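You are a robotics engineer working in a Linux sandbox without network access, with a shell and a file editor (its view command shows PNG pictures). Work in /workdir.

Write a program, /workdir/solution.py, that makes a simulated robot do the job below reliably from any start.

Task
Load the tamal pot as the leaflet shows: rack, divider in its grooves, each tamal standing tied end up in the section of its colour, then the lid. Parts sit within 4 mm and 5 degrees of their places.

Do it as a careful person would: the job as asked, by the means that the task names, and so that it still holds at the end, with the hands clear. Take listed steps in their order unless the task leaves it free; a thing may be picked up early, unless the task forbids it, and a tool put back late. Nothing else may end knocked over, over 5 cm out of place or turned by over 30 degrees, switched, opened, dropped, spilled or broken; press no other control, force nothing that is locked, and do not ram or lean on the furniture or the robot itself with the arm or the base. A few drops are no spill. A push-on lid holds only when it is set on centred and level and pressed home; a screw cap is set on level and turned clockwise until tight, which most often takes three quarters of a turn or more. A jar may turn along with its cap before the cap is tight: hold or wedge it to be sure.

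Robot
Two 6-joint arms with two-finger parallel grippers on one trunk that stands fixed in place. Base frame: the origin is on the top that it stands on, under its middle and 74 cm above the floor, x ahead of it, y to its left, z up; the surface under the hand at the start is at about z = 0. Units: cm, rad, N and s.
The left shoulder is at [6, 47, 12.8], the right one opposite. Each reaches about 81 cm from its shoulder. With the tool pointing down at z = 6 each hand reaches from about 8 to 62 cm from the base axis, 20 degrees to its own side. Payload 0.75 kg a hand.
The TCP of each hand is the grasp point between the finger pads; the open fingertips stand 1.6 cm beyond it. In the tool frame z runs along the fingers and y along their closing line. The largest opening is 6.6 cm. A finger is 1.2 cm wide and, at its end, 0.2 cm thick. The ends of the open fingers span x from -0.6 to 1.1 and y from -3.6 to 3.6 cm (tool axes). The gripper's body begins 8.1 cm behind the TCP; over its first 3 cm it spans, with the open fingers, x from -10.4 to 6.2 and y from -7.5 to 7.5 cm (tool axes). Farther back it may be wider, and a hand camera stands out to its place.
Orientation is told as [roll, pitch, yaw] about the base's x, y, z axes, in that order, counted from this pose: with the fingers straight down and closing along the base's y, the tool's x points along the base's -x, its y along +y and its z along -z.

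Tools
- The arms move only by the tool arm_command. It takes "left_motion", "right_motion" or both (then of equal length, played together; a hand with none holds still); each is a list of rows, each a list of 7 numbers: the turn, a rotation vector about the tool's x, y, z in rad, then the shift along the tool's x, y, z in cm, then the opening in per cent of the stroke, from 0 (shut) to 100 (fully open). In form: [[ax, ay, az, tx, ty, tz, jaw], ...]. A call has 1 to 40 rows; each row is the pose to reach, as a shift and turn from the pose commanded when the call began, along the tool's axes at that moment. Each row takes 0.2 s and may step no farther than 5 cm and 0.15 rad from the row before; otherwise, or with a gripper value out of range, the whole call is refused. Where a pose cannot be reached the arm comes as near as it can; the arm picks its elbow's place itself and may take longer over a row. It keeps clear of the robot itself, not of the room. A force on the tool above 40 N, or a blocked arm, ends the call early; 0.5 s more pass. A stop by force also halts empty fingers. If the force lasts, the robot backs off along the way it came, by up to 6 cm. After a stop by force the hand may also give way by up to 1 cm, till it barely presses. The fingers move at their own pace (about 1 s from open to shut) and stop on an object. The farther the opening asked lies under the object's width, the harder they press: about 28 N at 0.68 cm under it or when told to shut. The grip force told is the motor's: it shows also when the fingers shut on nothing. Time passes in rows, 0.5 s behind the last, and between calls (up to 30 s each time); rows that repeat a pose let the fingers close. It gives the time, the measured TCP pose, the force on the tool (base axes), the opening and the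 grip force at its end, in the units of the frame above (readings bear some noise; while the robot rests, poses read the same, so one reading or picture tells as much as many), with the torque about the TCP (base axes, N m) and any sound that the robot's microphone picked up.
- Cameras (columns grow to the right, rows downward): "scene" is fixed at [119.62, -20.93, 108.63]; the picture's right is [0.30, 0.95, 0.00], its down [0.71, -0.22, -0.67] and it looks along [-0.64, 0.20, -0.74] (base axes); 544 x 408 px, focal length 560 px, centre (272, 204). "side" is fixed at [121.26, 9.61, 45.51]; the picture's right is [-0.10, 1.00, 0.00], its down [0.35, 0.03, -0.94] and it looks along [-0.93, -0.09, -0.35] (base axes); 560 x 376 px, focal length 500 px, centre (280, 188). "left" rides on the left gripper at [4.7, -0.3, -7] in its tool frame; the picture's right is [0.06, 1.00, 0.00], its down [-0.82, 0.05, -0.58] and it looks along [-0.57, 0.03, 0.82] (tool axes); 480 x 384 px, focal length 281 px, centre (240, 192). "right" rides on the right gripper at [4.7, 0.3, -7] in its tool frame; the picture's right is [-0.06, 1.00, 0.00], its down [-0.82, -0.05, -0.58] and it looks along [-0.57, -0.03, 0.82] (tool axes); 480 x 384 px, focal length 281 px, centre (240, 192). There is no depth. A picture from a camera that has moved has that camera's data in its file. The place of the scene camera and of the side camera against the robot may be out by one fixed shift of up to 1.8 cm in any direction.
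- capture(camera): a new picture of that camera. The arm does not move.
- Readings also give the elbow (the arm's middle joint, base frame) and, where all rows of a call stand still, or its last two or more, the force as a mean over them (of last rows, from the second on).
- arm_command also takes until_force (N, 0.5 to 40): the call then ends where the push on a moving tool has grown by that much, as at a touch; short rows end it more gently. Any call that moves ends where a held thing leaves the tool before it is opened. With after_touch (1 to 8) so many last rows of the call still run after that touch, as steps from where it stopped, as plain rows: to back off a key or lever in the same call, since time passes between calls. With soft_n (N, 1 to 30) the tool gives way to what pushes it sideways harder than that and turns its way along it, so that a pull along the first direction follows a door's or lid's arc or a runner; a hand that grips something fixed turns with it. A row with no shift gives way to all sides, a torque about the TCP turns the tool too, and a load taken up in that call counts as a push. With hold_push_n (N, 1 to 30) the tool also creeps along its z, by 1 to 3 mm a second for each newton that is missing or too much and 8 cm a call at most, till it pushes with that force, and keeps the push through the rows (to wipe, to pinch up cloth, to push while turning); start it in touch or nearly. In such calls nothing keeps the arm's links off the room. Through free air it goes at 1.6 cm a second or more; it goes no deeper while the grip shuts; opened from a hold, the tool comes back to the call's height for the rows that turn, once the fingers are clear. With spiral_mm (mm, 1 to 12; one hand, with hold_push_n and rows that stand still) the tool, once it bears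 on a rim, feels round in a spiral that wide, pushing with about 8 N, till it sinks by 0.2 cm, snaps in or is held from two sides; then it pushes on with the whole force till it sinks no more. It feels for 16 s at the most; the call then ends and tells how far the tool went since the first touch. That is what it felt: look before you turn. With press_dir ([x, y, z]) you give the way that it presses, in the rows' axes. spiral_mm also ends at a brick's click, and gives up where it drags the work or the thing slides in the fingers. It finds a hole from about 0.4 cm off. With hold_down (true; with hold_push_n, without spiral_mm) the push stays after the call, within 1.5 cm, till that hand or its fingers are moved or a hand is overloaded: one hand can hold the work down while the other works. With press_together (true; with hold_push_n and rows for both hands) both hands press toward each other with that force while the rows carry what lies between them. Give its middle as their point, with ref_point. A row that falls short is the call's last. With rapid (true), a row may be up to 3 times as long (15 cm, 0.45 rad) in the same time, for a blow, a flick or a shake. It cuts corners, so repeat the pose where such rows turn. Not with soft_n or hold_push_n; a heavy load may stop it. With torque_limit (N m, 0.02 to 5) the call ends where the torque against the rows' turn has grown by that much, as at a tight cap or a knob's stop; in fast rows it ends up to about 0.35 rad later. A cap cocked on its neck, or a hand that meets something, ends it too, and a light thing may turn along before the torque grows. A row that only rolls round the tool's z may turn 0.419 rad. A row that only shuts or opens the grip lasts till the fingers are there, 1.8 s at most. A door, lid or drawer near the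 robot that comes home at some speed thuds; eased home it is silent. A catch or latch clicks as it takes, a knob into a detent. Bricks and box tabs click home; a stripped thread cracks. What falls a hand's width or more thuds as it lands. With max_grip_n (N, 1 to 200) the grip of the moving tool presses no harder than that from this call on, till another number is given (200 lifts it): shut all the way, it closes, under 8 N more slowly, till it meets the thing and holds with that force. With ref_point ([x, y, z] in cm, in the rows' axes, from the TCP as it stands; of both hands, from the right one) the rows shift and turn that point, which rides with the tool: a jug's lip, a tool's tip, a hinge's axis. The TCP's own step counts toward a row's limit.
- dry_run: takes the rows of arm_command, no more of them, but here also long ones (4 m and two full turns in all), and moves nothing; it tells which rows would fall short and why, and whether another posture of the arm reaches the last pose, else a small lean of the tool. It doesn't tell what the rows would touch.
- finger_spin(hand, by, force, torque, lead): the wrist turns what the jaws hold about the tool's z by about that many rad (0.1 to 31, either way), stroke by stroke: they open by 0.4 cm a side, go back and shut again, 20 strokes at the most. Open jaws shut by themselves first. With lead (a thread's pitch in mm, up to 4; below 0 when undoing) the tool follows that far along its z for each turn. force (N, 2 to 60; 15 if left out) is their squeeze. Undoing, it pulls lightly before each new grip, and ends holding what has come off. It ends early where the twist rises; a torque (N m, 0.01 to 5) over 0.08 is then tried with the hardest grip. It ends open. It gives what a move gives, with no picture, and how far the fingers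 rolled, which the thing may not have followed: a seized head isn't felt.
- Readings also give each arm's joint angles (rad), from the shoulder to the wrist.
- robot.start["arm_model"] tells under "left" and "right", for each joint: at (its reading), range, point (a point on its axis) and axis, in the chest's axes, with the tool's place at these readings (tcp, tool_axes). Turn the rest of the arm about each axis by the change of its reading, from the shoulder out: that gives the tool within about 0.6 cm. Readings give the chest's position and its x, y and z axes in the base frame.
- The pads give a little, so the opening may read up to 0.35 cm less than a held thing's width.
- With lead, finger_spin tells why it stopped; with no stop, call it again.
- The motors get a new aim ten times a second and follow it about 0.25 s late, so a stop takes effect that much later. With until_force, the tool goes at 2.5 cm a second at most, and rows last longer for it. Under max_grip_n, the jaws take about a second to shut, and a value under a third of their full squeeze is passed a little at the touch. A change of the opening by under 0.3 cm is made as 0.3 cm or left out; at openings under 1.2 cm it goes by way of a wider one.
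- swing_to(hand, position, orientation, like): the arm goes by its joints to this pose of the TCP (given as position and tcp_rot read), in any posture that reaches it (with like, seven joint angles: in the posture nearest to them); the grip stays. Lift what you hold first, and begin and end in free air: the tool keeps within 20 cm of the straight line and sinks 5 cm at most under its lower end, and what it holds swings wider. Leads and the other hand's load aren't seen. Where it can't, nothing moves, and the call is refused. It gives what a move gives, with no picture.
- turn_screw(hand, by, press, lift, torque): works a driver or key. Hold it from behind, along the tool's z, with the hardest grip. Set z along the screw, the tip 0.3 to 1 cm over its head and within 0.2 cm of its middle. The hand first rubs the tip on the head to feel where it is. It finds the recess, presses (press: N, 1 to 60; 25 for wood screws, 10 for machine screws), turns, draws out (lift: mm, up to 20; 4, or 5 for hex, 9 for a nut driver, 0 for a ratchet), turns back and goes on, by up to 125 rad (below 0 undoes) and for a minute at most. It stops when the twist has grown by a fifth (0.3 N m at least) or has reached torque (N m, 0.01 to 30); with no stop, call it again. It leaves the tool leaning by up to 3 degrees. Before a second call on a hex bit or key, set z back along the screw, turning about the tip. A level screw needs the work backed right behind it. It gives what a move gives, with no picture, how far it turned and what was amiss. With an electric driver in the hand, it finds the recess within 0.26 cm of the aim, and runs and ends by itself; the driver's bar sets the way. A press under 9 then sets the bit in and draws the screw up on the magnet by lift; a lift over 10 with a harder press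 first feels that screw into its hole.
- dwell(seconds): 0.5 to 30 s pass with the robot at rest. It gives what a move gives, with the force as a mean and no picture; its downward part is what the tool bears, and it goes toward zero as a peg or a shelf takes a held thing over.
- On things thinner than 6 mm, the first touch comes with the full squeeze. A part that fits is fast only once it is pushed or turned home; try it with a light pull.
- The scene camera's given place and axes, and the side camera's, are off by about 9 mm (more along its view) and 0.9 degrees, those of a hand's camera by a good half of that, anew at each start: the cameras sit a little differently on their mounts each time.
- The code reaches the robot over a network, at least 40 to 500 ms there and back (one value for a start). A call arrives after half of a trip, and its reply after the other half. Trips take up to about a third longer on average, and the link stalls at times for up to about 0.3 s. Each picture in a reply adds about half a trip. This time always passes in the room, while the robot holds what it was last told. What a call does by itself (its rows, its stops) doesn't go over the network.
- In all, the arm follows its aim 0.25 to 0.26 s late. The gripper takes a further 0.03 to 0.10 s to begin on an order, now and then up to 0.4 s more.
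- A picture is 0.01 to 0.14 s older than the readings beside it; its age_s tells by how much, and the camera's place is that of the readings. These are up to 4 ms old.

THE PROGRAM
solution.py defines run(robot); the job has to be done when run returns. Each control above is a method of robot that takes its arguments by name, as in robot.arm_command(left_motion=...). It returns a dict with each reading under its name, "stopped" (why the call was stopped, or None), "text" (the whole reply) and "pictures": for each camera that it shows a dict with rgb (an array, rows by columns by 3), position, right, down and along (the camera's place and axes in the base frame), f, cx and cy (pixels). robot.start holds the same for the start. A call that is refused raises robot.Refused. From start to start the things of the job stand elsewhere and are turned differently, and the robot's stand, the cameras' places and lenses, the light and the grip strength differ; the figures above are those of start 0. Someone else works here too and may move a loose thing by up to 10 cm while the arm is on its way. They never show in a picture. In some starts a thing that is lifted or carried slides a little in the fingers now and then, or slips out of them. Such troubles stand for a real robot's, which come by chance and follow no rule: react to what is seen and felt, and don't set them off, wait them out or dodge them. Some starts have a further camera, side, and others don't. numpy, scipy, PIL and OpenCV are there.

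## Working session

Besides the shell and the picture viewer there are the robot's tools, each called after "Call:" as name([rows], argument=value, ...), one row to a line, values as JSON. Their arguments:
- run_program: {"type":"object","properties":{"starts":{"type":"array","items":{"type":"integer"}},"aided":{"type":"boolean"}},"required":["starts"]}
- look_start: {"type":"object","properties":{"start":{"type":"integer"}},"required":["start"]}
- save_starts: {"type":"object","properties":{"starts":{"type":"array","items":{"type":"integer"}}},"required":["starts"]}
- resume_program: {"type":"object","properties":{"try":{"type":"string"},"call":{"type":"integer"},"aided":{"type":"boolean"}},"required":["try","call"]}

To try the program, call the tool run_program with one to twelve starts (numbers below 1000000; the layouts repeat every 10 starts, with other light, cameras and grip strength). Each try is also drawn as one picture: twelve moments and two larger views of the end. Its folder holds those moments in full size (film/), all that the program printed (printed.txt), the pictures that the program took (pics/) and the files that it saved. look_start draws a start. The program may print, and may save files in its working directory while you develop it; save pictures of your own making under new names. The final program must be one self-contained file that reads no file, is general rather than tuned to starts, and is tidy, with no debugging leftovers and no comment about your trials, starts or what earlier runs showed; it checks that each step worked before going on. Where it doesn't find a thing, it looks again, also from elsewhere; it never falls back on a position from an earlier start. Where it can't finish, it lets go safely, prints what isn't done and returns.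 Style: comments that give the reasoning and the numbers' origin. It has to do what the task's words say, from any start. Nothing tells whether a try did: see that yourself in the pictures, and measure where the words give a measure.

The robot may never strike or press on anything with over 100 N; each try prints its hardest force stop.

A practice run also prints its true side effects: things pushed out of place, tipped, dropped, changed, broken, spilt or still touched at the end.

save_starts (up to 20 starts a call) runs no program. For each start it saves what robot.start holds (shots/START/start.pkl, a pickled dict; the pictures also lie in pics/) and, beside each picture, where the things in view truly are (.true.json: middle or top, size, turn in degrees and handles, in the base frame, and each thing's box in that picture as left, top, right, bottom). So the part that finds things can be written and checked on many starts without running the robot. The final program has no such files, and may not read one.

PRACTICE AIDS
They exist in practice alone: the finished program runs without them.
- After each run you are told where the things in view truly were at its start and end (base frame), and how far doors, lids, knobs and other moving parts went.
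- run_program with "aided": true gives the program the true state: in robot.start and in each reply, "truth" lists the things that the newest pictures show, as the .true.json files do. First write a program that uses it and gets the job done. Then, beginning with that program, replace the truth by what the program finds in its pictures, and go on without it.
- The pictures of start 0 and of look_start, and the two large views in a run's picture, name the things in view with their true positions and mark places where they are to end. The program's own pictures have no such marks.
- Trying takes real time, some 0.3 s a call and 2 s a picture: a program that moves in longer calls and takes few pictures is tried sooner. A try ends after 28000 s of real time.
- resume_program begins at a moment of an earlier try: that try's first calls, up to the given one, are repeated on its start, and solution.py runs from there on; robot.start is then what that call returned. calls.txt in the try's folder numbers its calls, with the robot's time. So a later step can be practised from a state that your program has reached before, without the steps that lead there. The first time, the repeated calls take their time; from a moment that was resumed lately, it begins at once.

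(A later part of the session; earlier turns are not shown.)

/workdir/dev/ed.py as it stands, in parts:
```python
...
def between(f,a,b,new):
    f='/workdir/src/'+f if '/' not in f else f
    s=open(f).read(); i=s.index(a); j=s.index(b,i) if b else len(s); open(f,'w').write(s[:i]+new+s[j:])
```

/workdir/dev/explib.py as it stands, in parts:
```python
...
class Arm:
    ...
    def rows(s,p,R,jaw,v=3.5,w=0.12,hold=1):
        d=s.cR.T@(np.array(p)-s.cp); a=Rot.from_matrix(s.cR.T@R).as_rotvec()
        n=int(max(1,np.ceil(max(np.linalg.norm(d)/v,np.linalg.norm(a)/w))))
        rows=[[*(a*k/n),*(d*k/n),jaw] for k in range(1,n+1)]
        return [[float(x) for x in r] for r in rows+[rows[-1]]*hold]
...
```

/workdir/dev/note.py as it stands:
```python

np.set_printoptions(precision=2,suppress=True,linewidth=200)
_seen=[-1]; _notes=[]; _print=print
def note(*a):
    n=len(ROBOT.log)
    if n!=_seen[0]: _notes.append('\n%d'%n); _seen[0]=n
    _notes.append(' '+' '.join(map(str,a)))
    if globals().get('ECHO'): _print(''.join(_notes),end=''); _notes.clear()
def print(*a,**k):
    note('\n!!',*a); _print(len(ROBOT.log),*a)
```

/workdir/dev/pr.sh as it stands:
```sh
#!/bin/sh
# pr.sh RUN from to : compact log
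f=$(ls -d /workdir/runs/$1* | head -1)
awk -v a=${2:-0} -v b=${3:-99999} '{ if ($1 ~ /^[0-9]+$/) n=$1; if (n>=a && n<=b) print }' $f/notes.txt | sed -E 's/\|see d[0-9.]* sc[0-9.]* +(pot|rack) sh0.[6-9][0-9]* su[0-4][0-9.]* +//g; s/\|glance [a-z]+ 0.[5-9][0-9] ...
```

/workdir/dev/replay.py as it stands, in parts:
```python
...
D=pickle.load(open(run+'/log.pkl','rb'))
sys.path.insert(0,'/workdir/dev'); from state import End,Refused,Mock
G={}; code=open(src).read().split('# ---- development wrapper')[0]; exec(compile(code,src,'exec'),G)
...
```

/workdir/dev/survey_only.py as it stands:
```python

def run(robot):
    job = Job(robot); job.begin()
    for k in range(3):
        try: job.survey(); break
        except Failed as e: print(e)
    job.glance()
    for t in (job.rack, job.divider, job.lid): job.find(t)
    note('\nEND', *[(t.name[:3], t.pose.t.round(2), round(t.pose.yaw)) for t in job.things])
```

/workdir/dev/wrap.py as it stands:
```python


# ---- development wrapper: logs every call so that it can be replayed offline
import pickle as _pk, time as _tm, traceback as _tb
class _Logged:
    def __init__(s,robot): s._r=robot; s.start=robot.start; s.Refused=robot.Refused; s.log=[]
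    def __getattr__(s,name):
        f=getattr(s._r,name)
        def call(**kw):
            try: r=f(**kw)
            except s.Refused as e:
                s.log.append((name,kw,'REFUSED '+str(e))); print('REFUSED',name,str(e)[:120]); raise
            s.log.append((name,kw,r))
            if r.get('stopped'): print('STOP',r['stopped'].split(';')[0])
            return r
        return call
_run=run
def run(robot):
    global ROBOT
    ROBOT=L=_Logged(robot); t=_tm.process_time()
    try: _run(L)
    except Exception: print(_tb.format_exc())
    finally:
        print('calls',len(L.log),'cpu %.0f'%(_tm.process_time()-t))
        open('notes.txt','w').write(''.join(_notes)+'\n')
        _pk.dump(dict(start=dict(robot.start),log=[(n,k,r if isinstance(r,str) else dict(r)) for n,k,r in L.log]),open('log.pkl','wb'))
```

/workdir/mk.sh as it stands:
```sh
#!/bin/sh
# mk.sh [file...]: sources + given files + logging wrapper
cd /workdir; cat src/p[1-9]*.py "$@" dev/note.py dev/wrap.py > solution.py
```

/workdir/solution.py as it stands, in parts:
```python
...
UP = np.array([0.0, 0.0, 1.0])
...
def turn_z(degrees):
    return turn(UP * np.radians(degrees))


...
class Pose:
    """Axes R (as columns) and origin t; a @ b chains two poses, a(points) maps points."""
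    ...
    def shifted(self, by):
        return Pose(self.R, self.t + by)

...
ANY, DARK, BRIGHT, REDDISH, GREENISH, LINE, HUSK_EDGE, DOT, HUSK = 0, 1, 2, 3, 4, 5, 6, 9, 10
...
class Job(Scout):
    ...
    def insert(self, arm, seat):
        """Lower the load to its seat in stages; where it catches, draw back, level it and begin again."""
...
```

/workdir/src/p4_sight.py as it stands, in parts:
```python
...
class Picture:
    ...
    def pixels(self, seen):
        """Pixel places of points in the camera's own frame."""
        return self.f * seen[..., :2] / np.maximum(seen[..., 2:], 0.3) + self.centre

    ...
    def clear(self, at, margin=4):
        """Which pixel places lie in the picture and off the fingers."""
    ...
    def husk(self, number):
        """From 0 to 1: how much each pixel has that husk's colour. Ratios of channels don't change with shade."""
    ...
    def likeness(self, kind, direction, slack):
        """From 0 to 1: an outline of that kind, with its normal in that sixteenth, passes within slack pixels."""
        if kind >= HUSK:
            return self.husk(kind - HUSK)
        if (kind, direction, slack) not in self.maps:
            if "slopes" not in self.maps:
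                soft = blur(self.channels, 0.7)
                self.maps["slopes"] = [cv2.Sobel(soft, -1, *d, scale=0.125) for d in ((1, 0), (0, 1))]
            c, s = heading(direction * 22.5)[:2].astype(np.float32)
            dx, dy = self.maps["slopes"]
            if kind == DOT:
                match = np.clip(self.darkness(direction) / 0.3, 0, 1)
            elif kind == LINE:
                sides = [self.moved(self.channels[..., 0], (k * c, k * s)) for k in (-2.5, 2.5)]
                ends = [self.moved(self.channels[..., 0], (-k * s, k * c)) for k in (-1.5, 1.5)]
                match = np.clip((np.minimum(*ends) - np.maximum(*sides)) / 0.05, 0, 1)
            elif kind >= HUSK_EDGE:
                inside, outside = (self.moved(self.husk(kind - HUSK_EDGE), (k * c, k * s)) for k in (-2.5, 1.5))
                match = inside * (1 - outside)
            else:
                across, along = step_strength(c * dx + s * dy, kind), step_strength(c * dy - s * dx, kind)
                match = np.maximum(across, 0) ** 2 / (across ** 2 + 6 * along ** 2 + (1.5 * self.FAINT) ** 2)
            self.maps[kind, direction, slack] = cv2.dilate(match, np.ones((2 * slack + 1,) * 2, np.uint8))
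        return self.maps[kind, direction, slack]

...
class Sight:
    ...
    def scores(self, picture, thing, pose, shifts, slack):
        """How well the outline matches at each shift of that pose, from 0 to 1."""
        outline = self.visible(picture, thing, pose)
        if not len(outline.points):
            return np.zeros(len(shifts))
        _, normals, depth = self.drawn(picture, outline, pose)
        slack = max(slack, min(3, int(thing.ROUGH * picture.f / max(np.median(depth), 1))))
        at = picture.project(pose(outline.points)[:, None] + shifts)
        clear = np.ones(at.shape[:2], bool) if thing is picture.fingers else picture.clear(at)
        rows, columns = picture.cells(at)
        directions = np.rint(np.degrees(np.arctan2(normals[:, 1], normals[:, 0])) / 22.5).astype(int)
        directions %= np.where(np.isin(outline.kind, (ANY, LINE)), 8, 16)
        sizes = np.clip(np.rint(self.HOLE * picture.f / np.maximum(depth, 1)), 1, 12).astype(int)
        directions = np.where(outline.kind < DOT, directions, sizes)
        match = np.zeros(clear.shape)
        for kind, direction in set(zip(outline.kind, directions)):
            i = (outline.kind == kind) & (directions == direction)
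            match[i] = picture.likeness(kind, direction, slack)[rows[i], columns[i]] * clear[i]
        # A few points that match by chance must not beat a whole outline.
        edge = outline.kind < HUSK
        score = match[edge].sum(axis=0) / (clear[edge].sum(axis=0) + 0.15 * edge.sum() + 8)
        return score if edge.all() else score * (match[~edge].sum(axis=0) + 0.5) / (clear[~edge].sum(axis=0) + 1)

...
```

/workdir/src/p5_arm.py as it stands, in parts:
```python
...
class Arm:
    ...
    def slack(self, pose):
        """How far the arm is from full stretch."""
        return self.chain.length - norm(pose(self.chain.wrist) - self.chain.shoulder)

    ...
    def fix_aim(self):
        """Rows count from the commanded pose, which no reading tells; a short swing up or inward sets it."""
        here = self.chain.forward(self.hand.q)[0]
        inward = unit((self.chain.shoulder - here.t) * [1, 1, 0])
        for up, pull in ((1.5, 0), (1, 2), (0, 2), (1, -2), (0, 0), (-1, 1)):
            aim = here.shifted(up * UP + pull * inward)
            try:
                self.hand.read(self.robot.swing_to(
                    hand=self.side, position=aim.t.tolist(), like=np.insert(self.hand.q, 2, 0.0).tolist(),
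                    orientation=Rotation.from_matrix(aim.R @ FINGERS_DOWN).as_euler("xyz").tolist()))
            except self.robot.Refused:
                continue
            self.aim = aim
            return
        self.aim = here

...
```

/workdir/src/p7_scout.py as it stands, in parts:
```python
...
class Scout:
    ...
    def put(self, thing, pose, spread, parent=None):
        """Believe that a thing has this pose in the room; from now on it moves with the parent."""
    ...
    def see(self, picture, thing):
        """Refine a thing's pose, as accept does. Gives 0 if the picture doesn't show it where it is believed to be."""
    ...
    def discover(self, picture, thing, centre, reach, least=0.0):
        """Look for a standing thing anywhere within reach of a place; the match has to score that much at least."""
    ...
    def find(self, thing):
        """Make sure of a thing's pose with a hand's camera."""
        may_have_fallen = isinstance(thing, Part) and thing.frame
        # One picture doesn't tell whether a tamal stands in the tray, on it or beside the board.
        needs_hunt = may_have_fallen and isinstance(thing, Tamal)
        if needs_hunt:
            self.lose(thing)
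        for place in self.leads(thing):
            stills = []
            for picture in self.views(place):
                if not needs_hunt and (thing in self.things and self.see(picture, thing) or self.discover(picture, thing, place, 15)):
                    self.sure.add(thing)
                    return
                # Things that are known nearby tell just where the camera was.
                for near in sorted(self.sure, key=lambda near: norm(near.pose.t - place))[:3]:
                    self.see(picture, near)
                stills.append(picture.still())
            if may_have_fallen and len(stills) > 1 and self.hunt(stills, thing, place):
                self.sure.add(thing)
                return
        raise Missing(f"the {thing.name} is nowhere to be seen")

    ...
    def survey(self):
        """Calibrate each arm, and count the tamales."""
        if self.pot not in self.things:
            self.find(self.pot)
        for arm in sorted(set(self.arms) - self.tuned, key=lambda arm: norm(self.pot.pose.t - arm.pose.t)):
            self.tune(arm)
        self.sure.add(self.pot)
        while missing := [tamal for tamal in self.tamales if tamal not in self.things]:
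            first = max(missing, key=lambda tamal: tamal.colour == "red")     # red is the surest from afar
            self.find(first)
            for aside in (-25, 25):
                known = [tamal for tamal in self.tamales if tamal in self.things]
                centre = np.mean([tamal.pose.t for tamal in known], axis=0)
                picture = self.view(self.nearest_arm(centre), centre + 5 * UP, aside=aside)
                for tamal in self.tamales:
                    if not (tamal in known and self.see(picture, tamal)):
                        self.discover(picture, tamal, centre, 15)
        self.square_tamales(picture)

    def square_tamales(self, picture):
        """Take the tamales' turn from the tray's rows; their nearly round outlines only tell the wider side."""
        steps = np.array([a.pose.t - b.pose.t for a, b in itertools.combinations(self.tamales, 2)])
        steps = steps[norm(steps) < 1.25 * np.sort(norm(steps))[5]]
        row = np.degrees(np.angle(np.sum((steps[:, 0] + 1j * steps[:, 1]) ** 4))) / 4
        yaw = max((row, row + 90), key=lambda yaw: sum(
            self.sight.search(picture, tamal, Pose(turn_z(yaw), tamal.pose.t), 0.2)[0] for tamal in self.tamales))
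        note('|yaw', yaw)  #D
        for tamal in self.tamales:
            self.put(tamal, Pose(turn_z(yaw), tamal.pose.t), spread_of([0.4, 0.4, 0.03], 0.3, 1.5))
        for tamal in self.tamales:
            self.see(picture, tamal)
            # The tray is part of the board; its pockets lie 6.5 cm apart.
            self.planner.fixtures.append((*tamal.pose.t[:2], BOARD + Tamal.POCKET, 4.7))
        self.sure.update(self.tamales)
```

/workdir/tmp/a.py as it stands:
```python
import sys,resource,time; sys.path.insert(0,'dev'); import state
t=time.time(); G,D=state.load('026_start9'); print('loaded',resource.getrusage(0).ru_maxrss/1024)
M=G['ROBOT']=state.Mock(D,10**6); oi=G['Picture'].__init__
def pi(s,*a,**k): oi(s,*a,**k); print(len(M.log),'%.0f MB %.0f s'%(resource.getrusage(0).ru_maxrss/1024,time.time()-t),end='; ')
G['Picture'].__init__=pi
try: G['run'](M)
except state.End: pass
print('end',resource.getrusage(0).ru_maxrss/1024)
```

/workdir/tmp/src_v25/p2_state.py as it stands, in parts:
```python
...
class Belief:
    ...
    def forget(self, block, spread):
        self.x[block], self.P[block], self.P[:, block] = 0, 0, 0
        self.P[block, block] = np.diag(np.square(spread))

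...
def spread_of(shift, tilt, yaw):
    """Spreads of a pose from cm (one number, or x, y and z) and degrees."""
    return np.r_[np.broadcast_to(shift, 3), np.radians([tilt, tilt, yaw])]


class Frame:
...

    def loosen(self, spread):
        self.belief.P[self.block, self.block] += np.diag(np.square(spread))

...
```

```bash
cd /workdir && for s in 7 8 9 20 21 22 23 24 25 26 28; do grep END runs/026_start$s/notes.txt | sed -E "s/np.//g; s/array\(//g; s/[(),']//g; s/  +/ /g" | cut -c1-330; done; W=330 dev/pr.sh 026_start9 14 40; W=300 dev/pr.sh 026_start22 14 40
```

```text
END pot [27.7 -0.94 1.18] -135 rac [ 42.43 -17.84 1.2 ] 15 div [50.36 1.45 1.2 ] -15 lid [ 62.46 -16.65 1.2 ] 0 lea [ 23.49 -20.52 0. ] 40 red [12.59 10.05 1.2 ] 134 gre [ 4. 18.63 1.21] 134 gre [13.28 19.33 1.2 ] 134 gre [22.54 20.04 1.2 ] 135 red [17.56 15.03 1.19] 134 pin [ 8.33 14.26 1.21] 135 pin [ 8.83 23.61 1.2 ] 134 red 
END pot [27.91 -1.02 1.18] -136 rac [ 42.67 -18.32 1.21] 14 div [50.7 0.89 1.19] -16 lid [ 62.72 -17.33 1.2 ] 0 lea [ 19.4 -17.18 -0. ] 57 red [17.51 15.29 1.19] 134 gre [13.28 19.58 1.2 ] 134 gre [22.45 20.21 1.19] 135 gre [ 4.18 18.96 1.2 ] 134 red [12.58 10.38 1.21] 134 pin [ 8.41 14.57 1.2 ] 134 pin [ 8.86 23.88 1.19] 134 pi
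END pot [27.73 -0.67 1.17] -135 rac [ 42.98 -17.68 1.2 ] 15 div [50.7 1.59 1.18] -15 lid [ 63. -16.44 1.2 ] 0 lea [ 25.3 -13.6 -0. ] 47 red [12.51 10.2 1.22] -45 gre [ 3.93 18.73 1.22] -45 gre [13.19 19.49 1.21] -45 red [18.16 14.44 1.21] -45 pin [ 8.24 14.4 1.22] -45 pin [ 8.93 23.66 1.2 ] -45 red [13.81 28.72 1.2 ] -45 pin [18
END pot [28.03 -0.92 1.21] -135 rac [ 43.06 -18.2 1.2 ] 14 div [51.09 0.97 1.18] -16 lid [ 63.11 -17.22 1.2 ] 0 lea [ 25.16 -18.62 -0.01] 49 red [16.71 15.05 1.2 ] 134 gre [12.63 19.34 1.23] 134 gre [21.64 19.9 1.19] 134 gre [ 3.58 18.76 1.18] 134 red [11.82 10.24 1.22] 133 red [13.47 28.32 1.16] 134 pin [17.56 24.12 1.21] 134 p
END pot [28.01 -0.98 1.18] -135 rac [ 42.92 -17.95 1.2 ] 15 div [50.76 1.35 1.19] -15 lid [ 62.95 -16.8 1.2 ] 0 lea [ 27.78 -24.71 0. ] 40 red [17.41 15.29 1.19] 134 gre [13.14 19.54 1.19] 135 gre [22.35 20.21 1.21] 135 gre [ 4.11 18.84 1.22] 134 red [12.56 10.36 1.2 ] 134 pin [ 8.66 23.87 1.18] 134 pin [18.14 24.41 1.21] 135 pi
END pot [28.61 -0.88 1.16] -135 rac [ 43. -18. 1.21] 14 div [51.07 1.27 1.19] -15 lid [ 63.06 -16.92 1.21] 0 lea [ 27.81 -23.73 0. ] 30 red [13.32 10.16 1.22] 134 gre [ 4.84 18.81 1.21] 134 gre [14.08 19.44 1.2 ] 134 red [18.29 15.09 1.21] 134 pin [ 9.12 14.43 1.23] 134 red [14.81 28.62 1.18] 135 pin [ 9.66 23.79 1.2 ] 134 pin [
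END pot [28.61 -1.21 1.18] -136 rac [ 43.43 -18.19 1.2 ] 15 div [51.42 1.08 1.19] -15 lid [ 63.43 -17.09 1.2 ] 0 lea [ 28.61 -21.99 0.01] 32 red [13.84 9.73 1.2 ] -45 gre [ 5.27 18.49 1.2 ] -45 gre [14.63 19.06 1.22] -45 gre [24. 19.67 1.19] -45 red [18.86 14.68 1.2 ] -45 pin [ 9.59 14.04 1.22] -44 pin [10.3 23.43 1.19] -45 red 
END pot [28.43 -0.39 1.21] -134 rac [ 43.7 -17.34 1.19] -4 div [51.29 2.06 1.19] -14 lid [ 63.76 -15.87 1.19] 0 lea [ 32.19 -23.86 -0. ] 43 red [13.26 9.89 1.2 ] -44 gre [ 4.48 18.35 1.21] -44 gre [13.73 19.25 1.2 ] -44 gre [23.02 20.13 1.2 ] -44 red [14.23 28.48 1.21] -44 pin [ 8.87 14.1 1.2 ] -44 red [18.12 15. 1.2 ] -44 pin [
END pot [28.51 -0.75 1.19] -135 rac [ 43.63 -17.77 1.2 ] 15 div [51.32 1.55 1.19] -15 lid [ 63.64 -16.5 1.2 ] 0 lea [ 28.14 -20.47 0. ] 50 red [13.41 10. 1.21] -44 gre [ 4.77 18.58 1.21] -44 gre [14.03 19.27 1.17] -44 gre [23.34 20.05 1.2 ] -44 red [14.68 28.57 1.21] -44 pin [ 9.1 14.26 1.23] -44 pin [ 9.46 23.58 1.2 ] -44 red [
END pot [27.65 -1.07 1.21] -135 rac [ 42.77 -18.05 1.21] 15 div [50.48 1.36 1.19] -14 lid [ 62.83 -16.76 1.19] 0 lea [ 20.09 -20.31 -0. ] 56 red [13.71 28.26 1.2 ] -44 gre [ 3.9 18.27 1.2 ] -44 gre [13.17 19.05 1.2 ] -44 red [17.47 14.79 1.2 ] -44 pin [ 8.28 13.93 1.23] -44 pin [ 8.64 23.28 1.19] -45 gre [22.13 19.95 1.2 ] -44 r
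END pot [27.67 -1.14 1.19] -135 rac [ 42.65 -18.33 1.21] 14 div [50.68 0.93 1.19] -15 lid [ 62.73 -17.35 1.2 ] 0 lea [ 19.4 -17.23 -0. ] 57 red [12.65 10.17 1.21] 134 gre [13.36 19.34 1.19] 134 gre [ 4.2 18.74 1.21] 134 gre [22.4 20.05 1.2 ] 135 red [17.55 15.09 1.2 ] 134 pin [ 8.44 14.42 1.2 ] 135 red [14.09 28.49 1.21] 135 pin
17 |disc red tamal sc0.69 [13.01 9.41] sh0.81 su1.5 
19 |disc green tamal sc0.65 [ 3.75 18.72] sh0.85 su1.8 |disc green tamal sc0.62 [13.01 19.71] sh0.56 su1.2 |disc green tamal sc0.45 [22.86 20.52] sh0.00 su0.0 REJ |disc green tamal sc0.25 [ 1.09 18.66] |see d0.54 sc0.71 sh0.68 su1.0 |disc red tamal sc0.62 [17.56 15.53] sh0.72 su0.5 |disc red tamal sc0.18 [11.66 7.98] |disc pink 
21 |see d0.29 sc0.55 sh0.70 su1.5 |see d0.14 sc0.63 sh0.80 su1.4 |disc green tamal sc0.33 [15.37 18.02] sh0.25 su0.5 REJ |disc green tamal sc0.16 [ 4.06 16.13] |see d0.14 sc0.56 sh0.78 su0.8 |see d0.13 sc0.66 sh0.73 su0.8 |disc red tamal sc0.66 [13.92 28.93] sh0.74 su1.4 |see d0.11 sc0.69 sh0.77 su2.3 |see d0.11 sc0.53 sh0.50 su
23 |see d0.28 sc0.00 red tamal NO 
25 |see d0.27 sc0.64 sh0.68 su1.8 
27 |see d0.30 sc0.00 red tamal NO |see d0.35 sc0.47 pot sh0.44 su2.0 REJ
29 |see d0.34 sc0.62 sh0.81 su0.7 |hunt green tamal sc0.49 [22.4 20.1 1.4] axis [0. 0. 1.]
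31 |see d0.20 sc0.59 sh0.88 su0.9 |see d0.12 sc0.65 sh0.77 su0.9 |see d0.37 sc0.54 sh0.76 su1.7 |see d0.10 sc0.70 sh0.79 su0.9 |see d0.09 sc0.69 sh0.67 su1.7 |see d0.08 sc0.64 sh0.76 su1.6 |see d0.08 sc0.71 sh0.87 su0.6 |see d0.07 sc0.66 sh0.30 su0.4 REJ |disc pink tamal sc0.73 [ 8.82 23.65] sh0.69 su0.5 |see d0.12 sc0.27 sh0.17
33 |see d0.27 sc0.56 sh0.80 su0.8 |see d0.11 sc0.61 sh0.81 su0.3 |see d0.25 sc0.55 sh0.60 su1.1 |see d0.09 sc0.70 sh0.82 su1.4 |see d0.08 sc0.60 sh0.70 su1.3 |see d0.08 sc0.63 sh0.80 su1.3 |see d0.07 sc0.69 sh0.75 su1.0 |see d0.07 sc0.62 sh0.77 su1.3 |see d0.07 sc0.54 sh0.10 su1.2 REJ |disc pink tamal sc0.56 [18.16 24.33] sh0.70
34 |glance leaflet 0.77
38 |see d0.40 sc0.64 sh0.82 su2.5 
40 |see d0.32 sc0.72 sh0.93 su0.5 
END ('pot', array([27.73, -0.67, 1.17]), -135) ('rac', array([ 42.98, -17.68, 1.2 ]), 15) ('div', array([50.7 , 1.59, 1.18]), -15) ('lid', array([ 63. , -16.44, 1.2 ]), 0) ('lea', array([ 25.3, -13.6, -0. ]), 47) ('red', array([12.51, 10.2 , 1.22]), -45) ('gre', array([ 3.93, 18.73, 1.22]), -45) ('gre', array([13.19, 19.49, 1.21
!! calls 40 cpu 91
17 |disc red tamal sc0.71 [13.34 9.83] sh0.76 su0.5 
19 |disc green tamal sc0.68 [ 4.77 18.88] sh0.77 su1.3 |disc green tamal sc0.59 [14.18 19.45] sh0.50 su0.7 |disc green tamal sc0.22 [ 2.06 18.54] |see d0.27 sc0.71 sh0.72 su1.1 |disc red tamal sc0.64 [18.38 15.09] sh0.78 su0.7 |disc red tamal sc0.20 [12.63 7.4 ] |disc pink tamal sc0.73 [ 8.98 14.23]
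21 |see d0.29 sc0.64 sh0.76 su1.0 |see d0.14 sc0.65 sh0.81 su2.1 |disc green tamal sc0.33 [16.72 17.9 ] sh0.29 su1.0 REJ |disc green tamal sc0.19 [23.92 19.59] |see d0.15 sc0.68 sh0.62 su1.5 |see d0.13 sc0.70 sh0.62 su1.8 |disc red tamal sc0.68 [14.99 28.61] sh0.74 su0.8 |see d0.11 sc0.60 sh0.65 su1
23 |see d0.25 sc0.69 sh0.79 su0.6 
25 |see d0.26 sc0.51 sh0.56 su0.3 
27 |see d0.29 sc0.69 sh0.70 su0.5 
29 |see d0.29 sc0.71 sh0.72 su0.6 |hunt green tamal sc0.58 [13.82 19.48 1.2 ] axis [ 0.04 -0.02 1. ]
31 |see d0.18 sc0.69 sh0.88 su0.7 |see d0.12 sc0.63 sh0.79 su1.7 |see d0.37 sc0.61 sh0.75 su0.5 |see d0.10 sc0.71 sh0.70 su0.9 |see d0.09 sc0.67 sh0.70 su2.0 |see d0.08 sc0.49 sh0.54 su2.5 |see d0.08 sc0.71 sh0.88 su0.5 |see d0.07 sc0.68 sh0.49 su1.5 |see d0.10 sc0.53 sh0.60 su2.7 
33 |see d0.27 sc0.59 sh0.80 su0.6 |see d0.11 sc0.62 sh0.85 su0.7 |see d0.23 sc0.61 sh0.73 su0.9 |see d0.09 sc0.67 sh0.78 su0.8 |see d0.08 sc0.65 sh0.74 su0.9 |see d0.08 sc0.68 sh0.74 su1.0 |see d0.07 sc0.69 sh0.83 su0.6 |see d0.06 sc0.59 sh0.34 su0.5 REJ |disc pink tamal sc0.61 [ 9.88 23.73] sh0.75 
34 |glance leaflet 0.68
38 |see d0.40 sc0.68 sh0.88 su1.8 
40 |see d0.30 sc0.72 sh0.91 su1.2 
END ('pot', array([28.61, -0.88, 1.16]), -135) ('rac', array([ 43. , -18. , 1.21]), 14) ('div', array([51.07, 1.27, 1.19]), -15) ('lid', array([ 63.06, -16.92, 1.21]), 0) ('lea', array([ 27.81, -23.73, 0. ]), 30) ('red', array([13.32, 10.16, 1.22]), 134) ('gre', array([ 4.84, 18.81, 1.21]), 134) ('g
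!! calls 40 cpu 87
```

```bash
cd /workdir && grep -E "rack" runs/026_start24/notes.txt | grep -v END | cut -c1-300; for s in 7 8 9 20 21 22 23 24 25 26 28; do echo $s $(grep -oE "(rack|divider|lid) sh[0-9.]+" runs/026_start$s/notes.txt | tr '\n' ' '); done;  W=1200 dev/pr.sh 026_start9 31 33; SC=1.4 COLS=2 python3 dev/replay.py 026_start9 19 21 31 33 >/dev/null
```

```text
0 |disc pot sc0.77 [25.25  0.53] pot sh0.89 su0.5  |disc rack sc0.72 [ 41.72 -17.27] rack sh0.75 su2.0  |disc divider sc0.67 [49.99  1.91] divider sh0.92 su0.6  |disc lid sc0.75 [ 62.57 -16.32] lid sh0.96 su0.7  |disc leaflet sc0.76 [ 30.42 -24.16] leaflet sh0.70 su1.1 
22 |glance pot 0.76 |glance rack 0.66 |glance divider 0.69 |glance lid 0.73 |glance leaflet 0.76
24 |see d0.32 sc0.67  rack sh0.67 su4.1 
7 rack sh0.84 divider sh0.91 lid sh0.93 rack sh0.90 divider sh0.87 lid sh0.93
8 rack sh0.96 divider sh0.92 lid sh0.94 rack sh0.95 divider sh0.92 lid sh0.93
9 rack sh0.94 divider sh0.93 lid sh0.96 rack sh0.94 divider sh0.82 lid sh0.93
20 rack sh0.94 divider sh0.90 lid sh0.94 rack sh0.95 divider sh0.78 lid sh0.92
21 rack sh0.96 divider sh0.92 lid sh0.94 rack sh0.96 divider sh0.84 lid sh0.94
22 rack sh0.86 divider sh0.96 lid sh0.95 rack sh0.95 divider sh0.88 lid sh0.91
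23 rack sh0.92 divider sh0.90 lid sh0.96 rack sh0.94 divider sh0.81 lid sh0.93
24 rack sh0.75 divider sh0.92 lid sh0.96 rack sh0.67 divider sh0.76 lid sh0.90
25 rack sh0.96 divider sh0.91 lid sh0.95 rack sh0.96 divider sh0.89 lid sh0.93
26 rack sh0.95 divider sh0.88 lid sh0.95 rack sh0.95 divider sh0.84 lid sh0.92
28 rack sh0.94 divider sh0.94 lid sh0.95 rack sh0.94 divider sh0.81 lid sh0.90
31 |see d0.20 sc0.59 sh0.88 su0.9 |see d0.12 sc0.65 sh0.77 su0.9 |see d0.37 sc0.54 sh0.76 su1.7 |see d0.10 sc0.70 sh0.79 su0.9 |see d0.09 sc0.69 sh0.67 su1.7 |see d0.08 sc0.64 sh0.76 su1.6 |see d0.08 sc0.71 sh0.87 su0.6 |see d0.07 sc0.66 sh0.30 su0.4 REJ |disc pink tamal sc0.73 [ 8.82 23.65] sh0.69 su0.5 |see d0.12 sc0.27 sh0.17 su6.1 REJ |disc pink tamal sc0.58 [18.04 24.69] sh0.46 su0.3 
33 |see d0.27 sc0.56 sh0.80 su0.8 |see d0.11 sc0.61 sh0.81 su0.3 |see d0.25 sc0.55 sh0.60 su1.1 |see d0.09 sc0.70 sh0.82 su1.4 |see d0.08 sc0.60 sh0.70 su1.3 |see d0.08 sc0.63 sh0.80 su1.3 |see d0.07 sc0.69 sh0.75 su1.0 |see d0.07 sc0.62 sh0.77 su1.3 |see d0.07 sc0.54 sh0.10 su1.2 REJ |disc pink tamal sc0.56 [18.16 24.33] sh0.70 su0.8 |yaw -44.85186273017948 |see d0.43 sc0.57 sh0.82 su0.6 |see d0.42 sc0.62 sh0.76 su0.4 |see d0.42 sc0.63 sh0.83 su0.8 |see d0.43 sc0.70 sh0.81 su0.4 |see d0.42 sc0.51 sh0.48 su2.6 |see d0.41 sc0.63 sh0.80 su0.5 |see d0.42 sc0.67 sh0.75 su0.3 |see d0.41 sc0.61 sh0.68 su0.6 |see d0.41 sc0.54 sh0.79 su0.8 
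```

View /workdir/tmp/m.png

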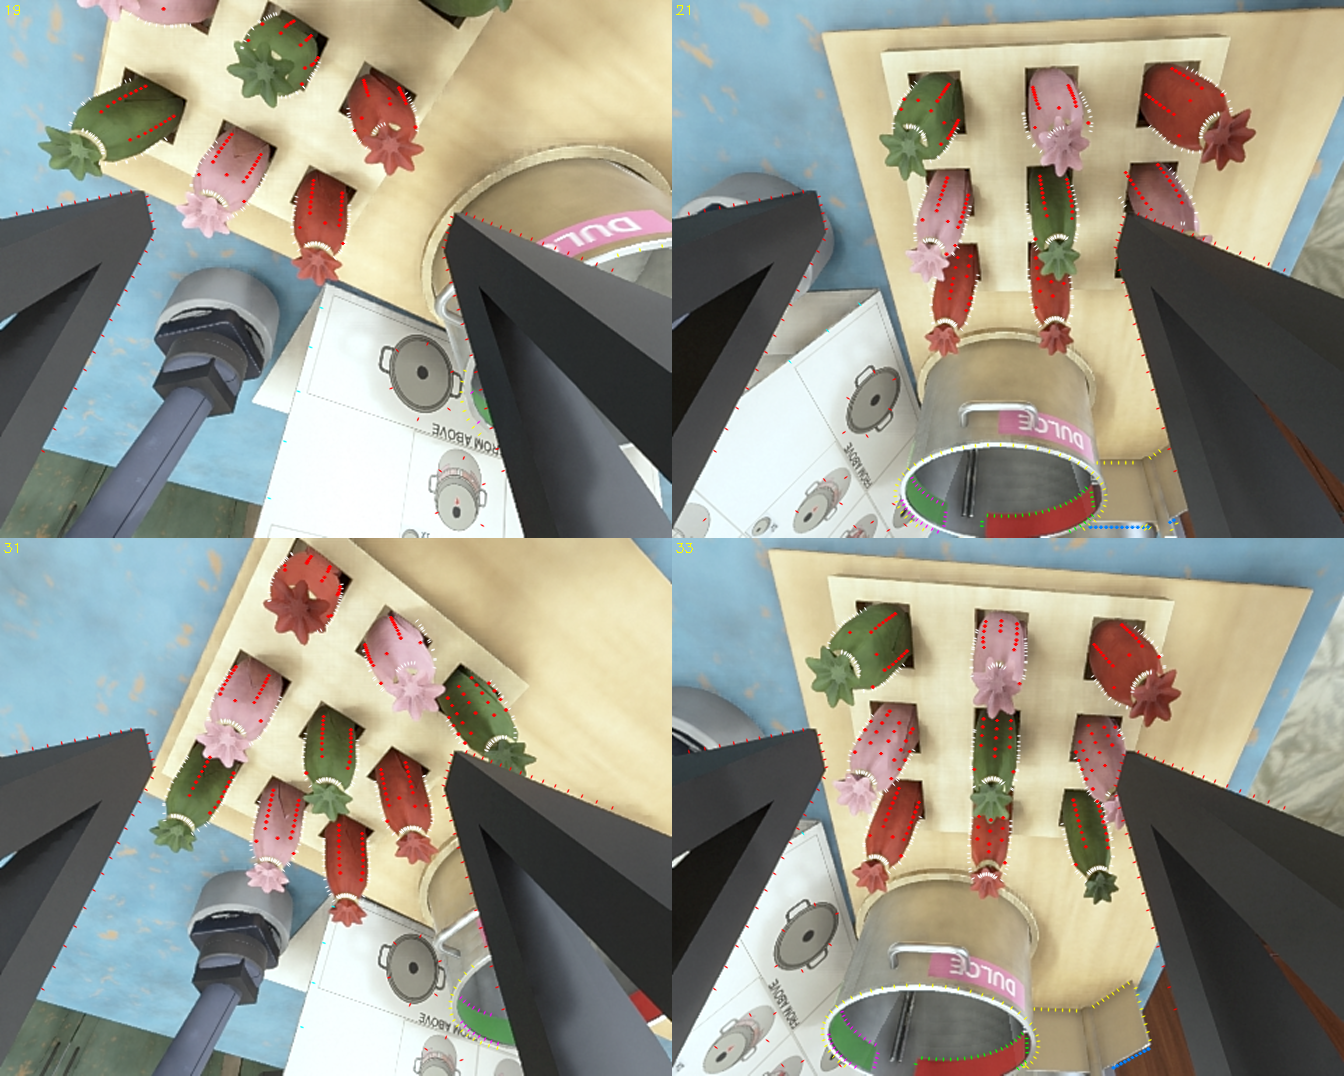

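```bash
cd /workdir && cat > tmp/e.py <<'EOF'
import sys; sys.path.insert(0,'/workdir/dev'); from ed import *
sub('p2_state.py','''    def loosen(self, spread):''','''    def reorient(self, R, spread):
        """Take these axes, and keep what is known of the place."""
        self.guess = Pose(R, self.guess.t)
        self.belief.forget(slice(self.block.start + 3, self.block.stop), spread[3:])

    def loosen(self, spread):''')
between('p7_scout.py','''        for tamal in self.tamales:
            self.put(tamal, Pose(turn_z(yaw)''','''            # The tray is part''','''        for tamal in self.tamales:
            tamal.frame.reorient(turn_z(yaw), spread_of(0, 0.3, 1.5))
            tamal.frame.loosen(spread_of([0.25, 0.25, 0], 0, 0))
''')
sub('p7_scout.py','''                if not needs_hunt and (thing in self.things and self.see(picture, thing) or self.discover(picture, thing, place, 15)):
''','''                share = thing in self.things and self.see(picture, thing)
                # A fair match may lie at a wrong turn: the rack's outer holes repeat every 20 degrees.
                if not needs_hunt and (share > 0.8 or self.discover(picture, thing, place, 15) or share):
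''')
sub('p4_sight.py','''        """From 0 to 1: an outline of that kind, with its normal in that sixteenth, passes within slack pixels."""
        if kind >= HUSK:
            return self.husk(kind - HUSK)
''','''        """From 0 to 255: an outline of that kind, with its normal in that sixteenth, passes within slack pixels."""
        if kind >= HUSK and (direction or slack):
            return self.likeness(kind, 0, 0)
''')
sub('p4_sight.py','''            if kind == DOT:
                match =''','''            if kind >= HUSK:
                match = self.husk(kind - HUSK)
            elif kind == DOT:
                match =''')
sub('p4_sight.py','cv2.dilate(match, np.ones((2 * slack + 1,) * 2, np.uint8))','cv2.dilate((255 * match + 0.5).astype(np.uint8), np.ones((2 * slack + 1,) * 2, np.uint8))')
sub('p4_sight.py','[rows[i], columns[i]] * clear[i]','[rows[i], columns[i]] * clear[i] / 255')
sub('p5_arm.py','''            aim = here.shifted(up * UP + pull * inward)
''','''            aim = here.shifted(up * UP + pull * inward)
            if self.slack(aim) < min(1.0, self.slack(here)):
                continue
''')
EOF
python3 tmp/e.py && ./mk.sh dev/survey_only.py && sed -i "s/state.load('026_start9')/state.load('026_start24','solution.py')/" tmp/a.py && python3 tmp/a.py; python3 dev/replay.py 026_start24 solution.py 2>&1 | tail -8 | cut -c1-400
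```

```text
loaded 89.32421875
0 102 MB 0 s; 0 106 MB 0 s; 4 211 MB 17 s; 6 266 MB 19 s; 8 266 MB 19 s; 10 266 MB 20 s; 12 274 MB 22 s; 14 274 MB 22 s; 15 274 MB 22 s; 17 274 MB 23 s; 19 274 MB 24 s; 21 274 MB 32 s; 22 274 MB 36 s; 24 274 MB 36 s; 26 274 MB 40 s; 28 274 MB 48 s; end 274.265625
17 |disc red tamal sc0.73 [13.24  9.82] red tamal sh0.80 su0.7 
19 |disc green tamal sc0.70 [ 4.24 18.45] green tamal sh0.80 su1.1  |disc green tamal sc0.64 [13.38 19.  ] green tamal sh0.69 su1.0  |disc green tamal sc0.36 [23.3  20.18] green tamal sh0.71 su0.1  |see d0.27 sc0.72  red tamal sh0.70 su1.2  |disc red tamal sc0.60 [18.15 15.11] red tamal sh0.60 su0.6  |disc red tamal sc0.39 [12.65  7.31] red tamal sh0.00 su0.0 REJ |disc red tamal sc0.28 [18.95 12.6
21 |see d0.28 sc0.59  green tamal sh0.81 su1.6  |see d0.13 sc0.57  green tamal sh0.61 su0.8  |see d0.16 sc0.60  green tamal sh0.70 su0.4  |see d0.12 sc0.71  red tamal sh0.72 su1.4  |see d0.11 sc0.62  red tamal sh0.49 su2.9  |disc red tamal sc0.73 [14.41 28.6 ] red tamal sh0.67 su0.7  |see d0.10 sc0.56  pink tamal sh0.79 su1.1  |disc pink tamal sc0.63 [ 9.42 23.41] pink tamal sh0.68 su0.7  |disc pi
22 |glance pot 0.76 |glance rack 0.66 |glance divider 0.69 |glance lid 0.73 |glance leaflet 0.76
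24 |see d0.33 sc0.68  rack sh0.67 su4.1  |disc rack sc0.76 [ 43.89 -17.49] rack sh0.95 su0.9 
26 |see d0.46 sc0.59  divider sh0.77 su2.1  |disc divider sc0.60 [51.33  2.05] divider sh0.76 su0.9 
28 |see d0.30 sc0.71  lid sh0.91 su1.4  
END ('pot', array([28.35, -0.35,  1.22]), -134) ('rac', array([ 43.63, -17.26,   1.2 ]), 16) ('div', array([51.16,  2.16,  1.2 ]), -14) ('lid', array([ 63.68, -15.77,   1.19]), 0) ('lea', array([ 32.14, -23.8 ,  -0.  ]), 44) ('red', array([13.24, 10.05,  1.2 ]), -44) ('gre', array([ 4.46, 18.48,  1.21]), -44) ('gre', array([13.67, 19.34,  1.19]), -44) ('gre', array([23.13, 20.34,  1.2 ]), -44) ('r
```

```bash
cd /workdir && ./mk.sh && rm -rf runs/00* runs/01[0-6]* && mkdir -p tmp/src_v27 && cp src/* tmp/src_v27/
```

```text
(no output)
```

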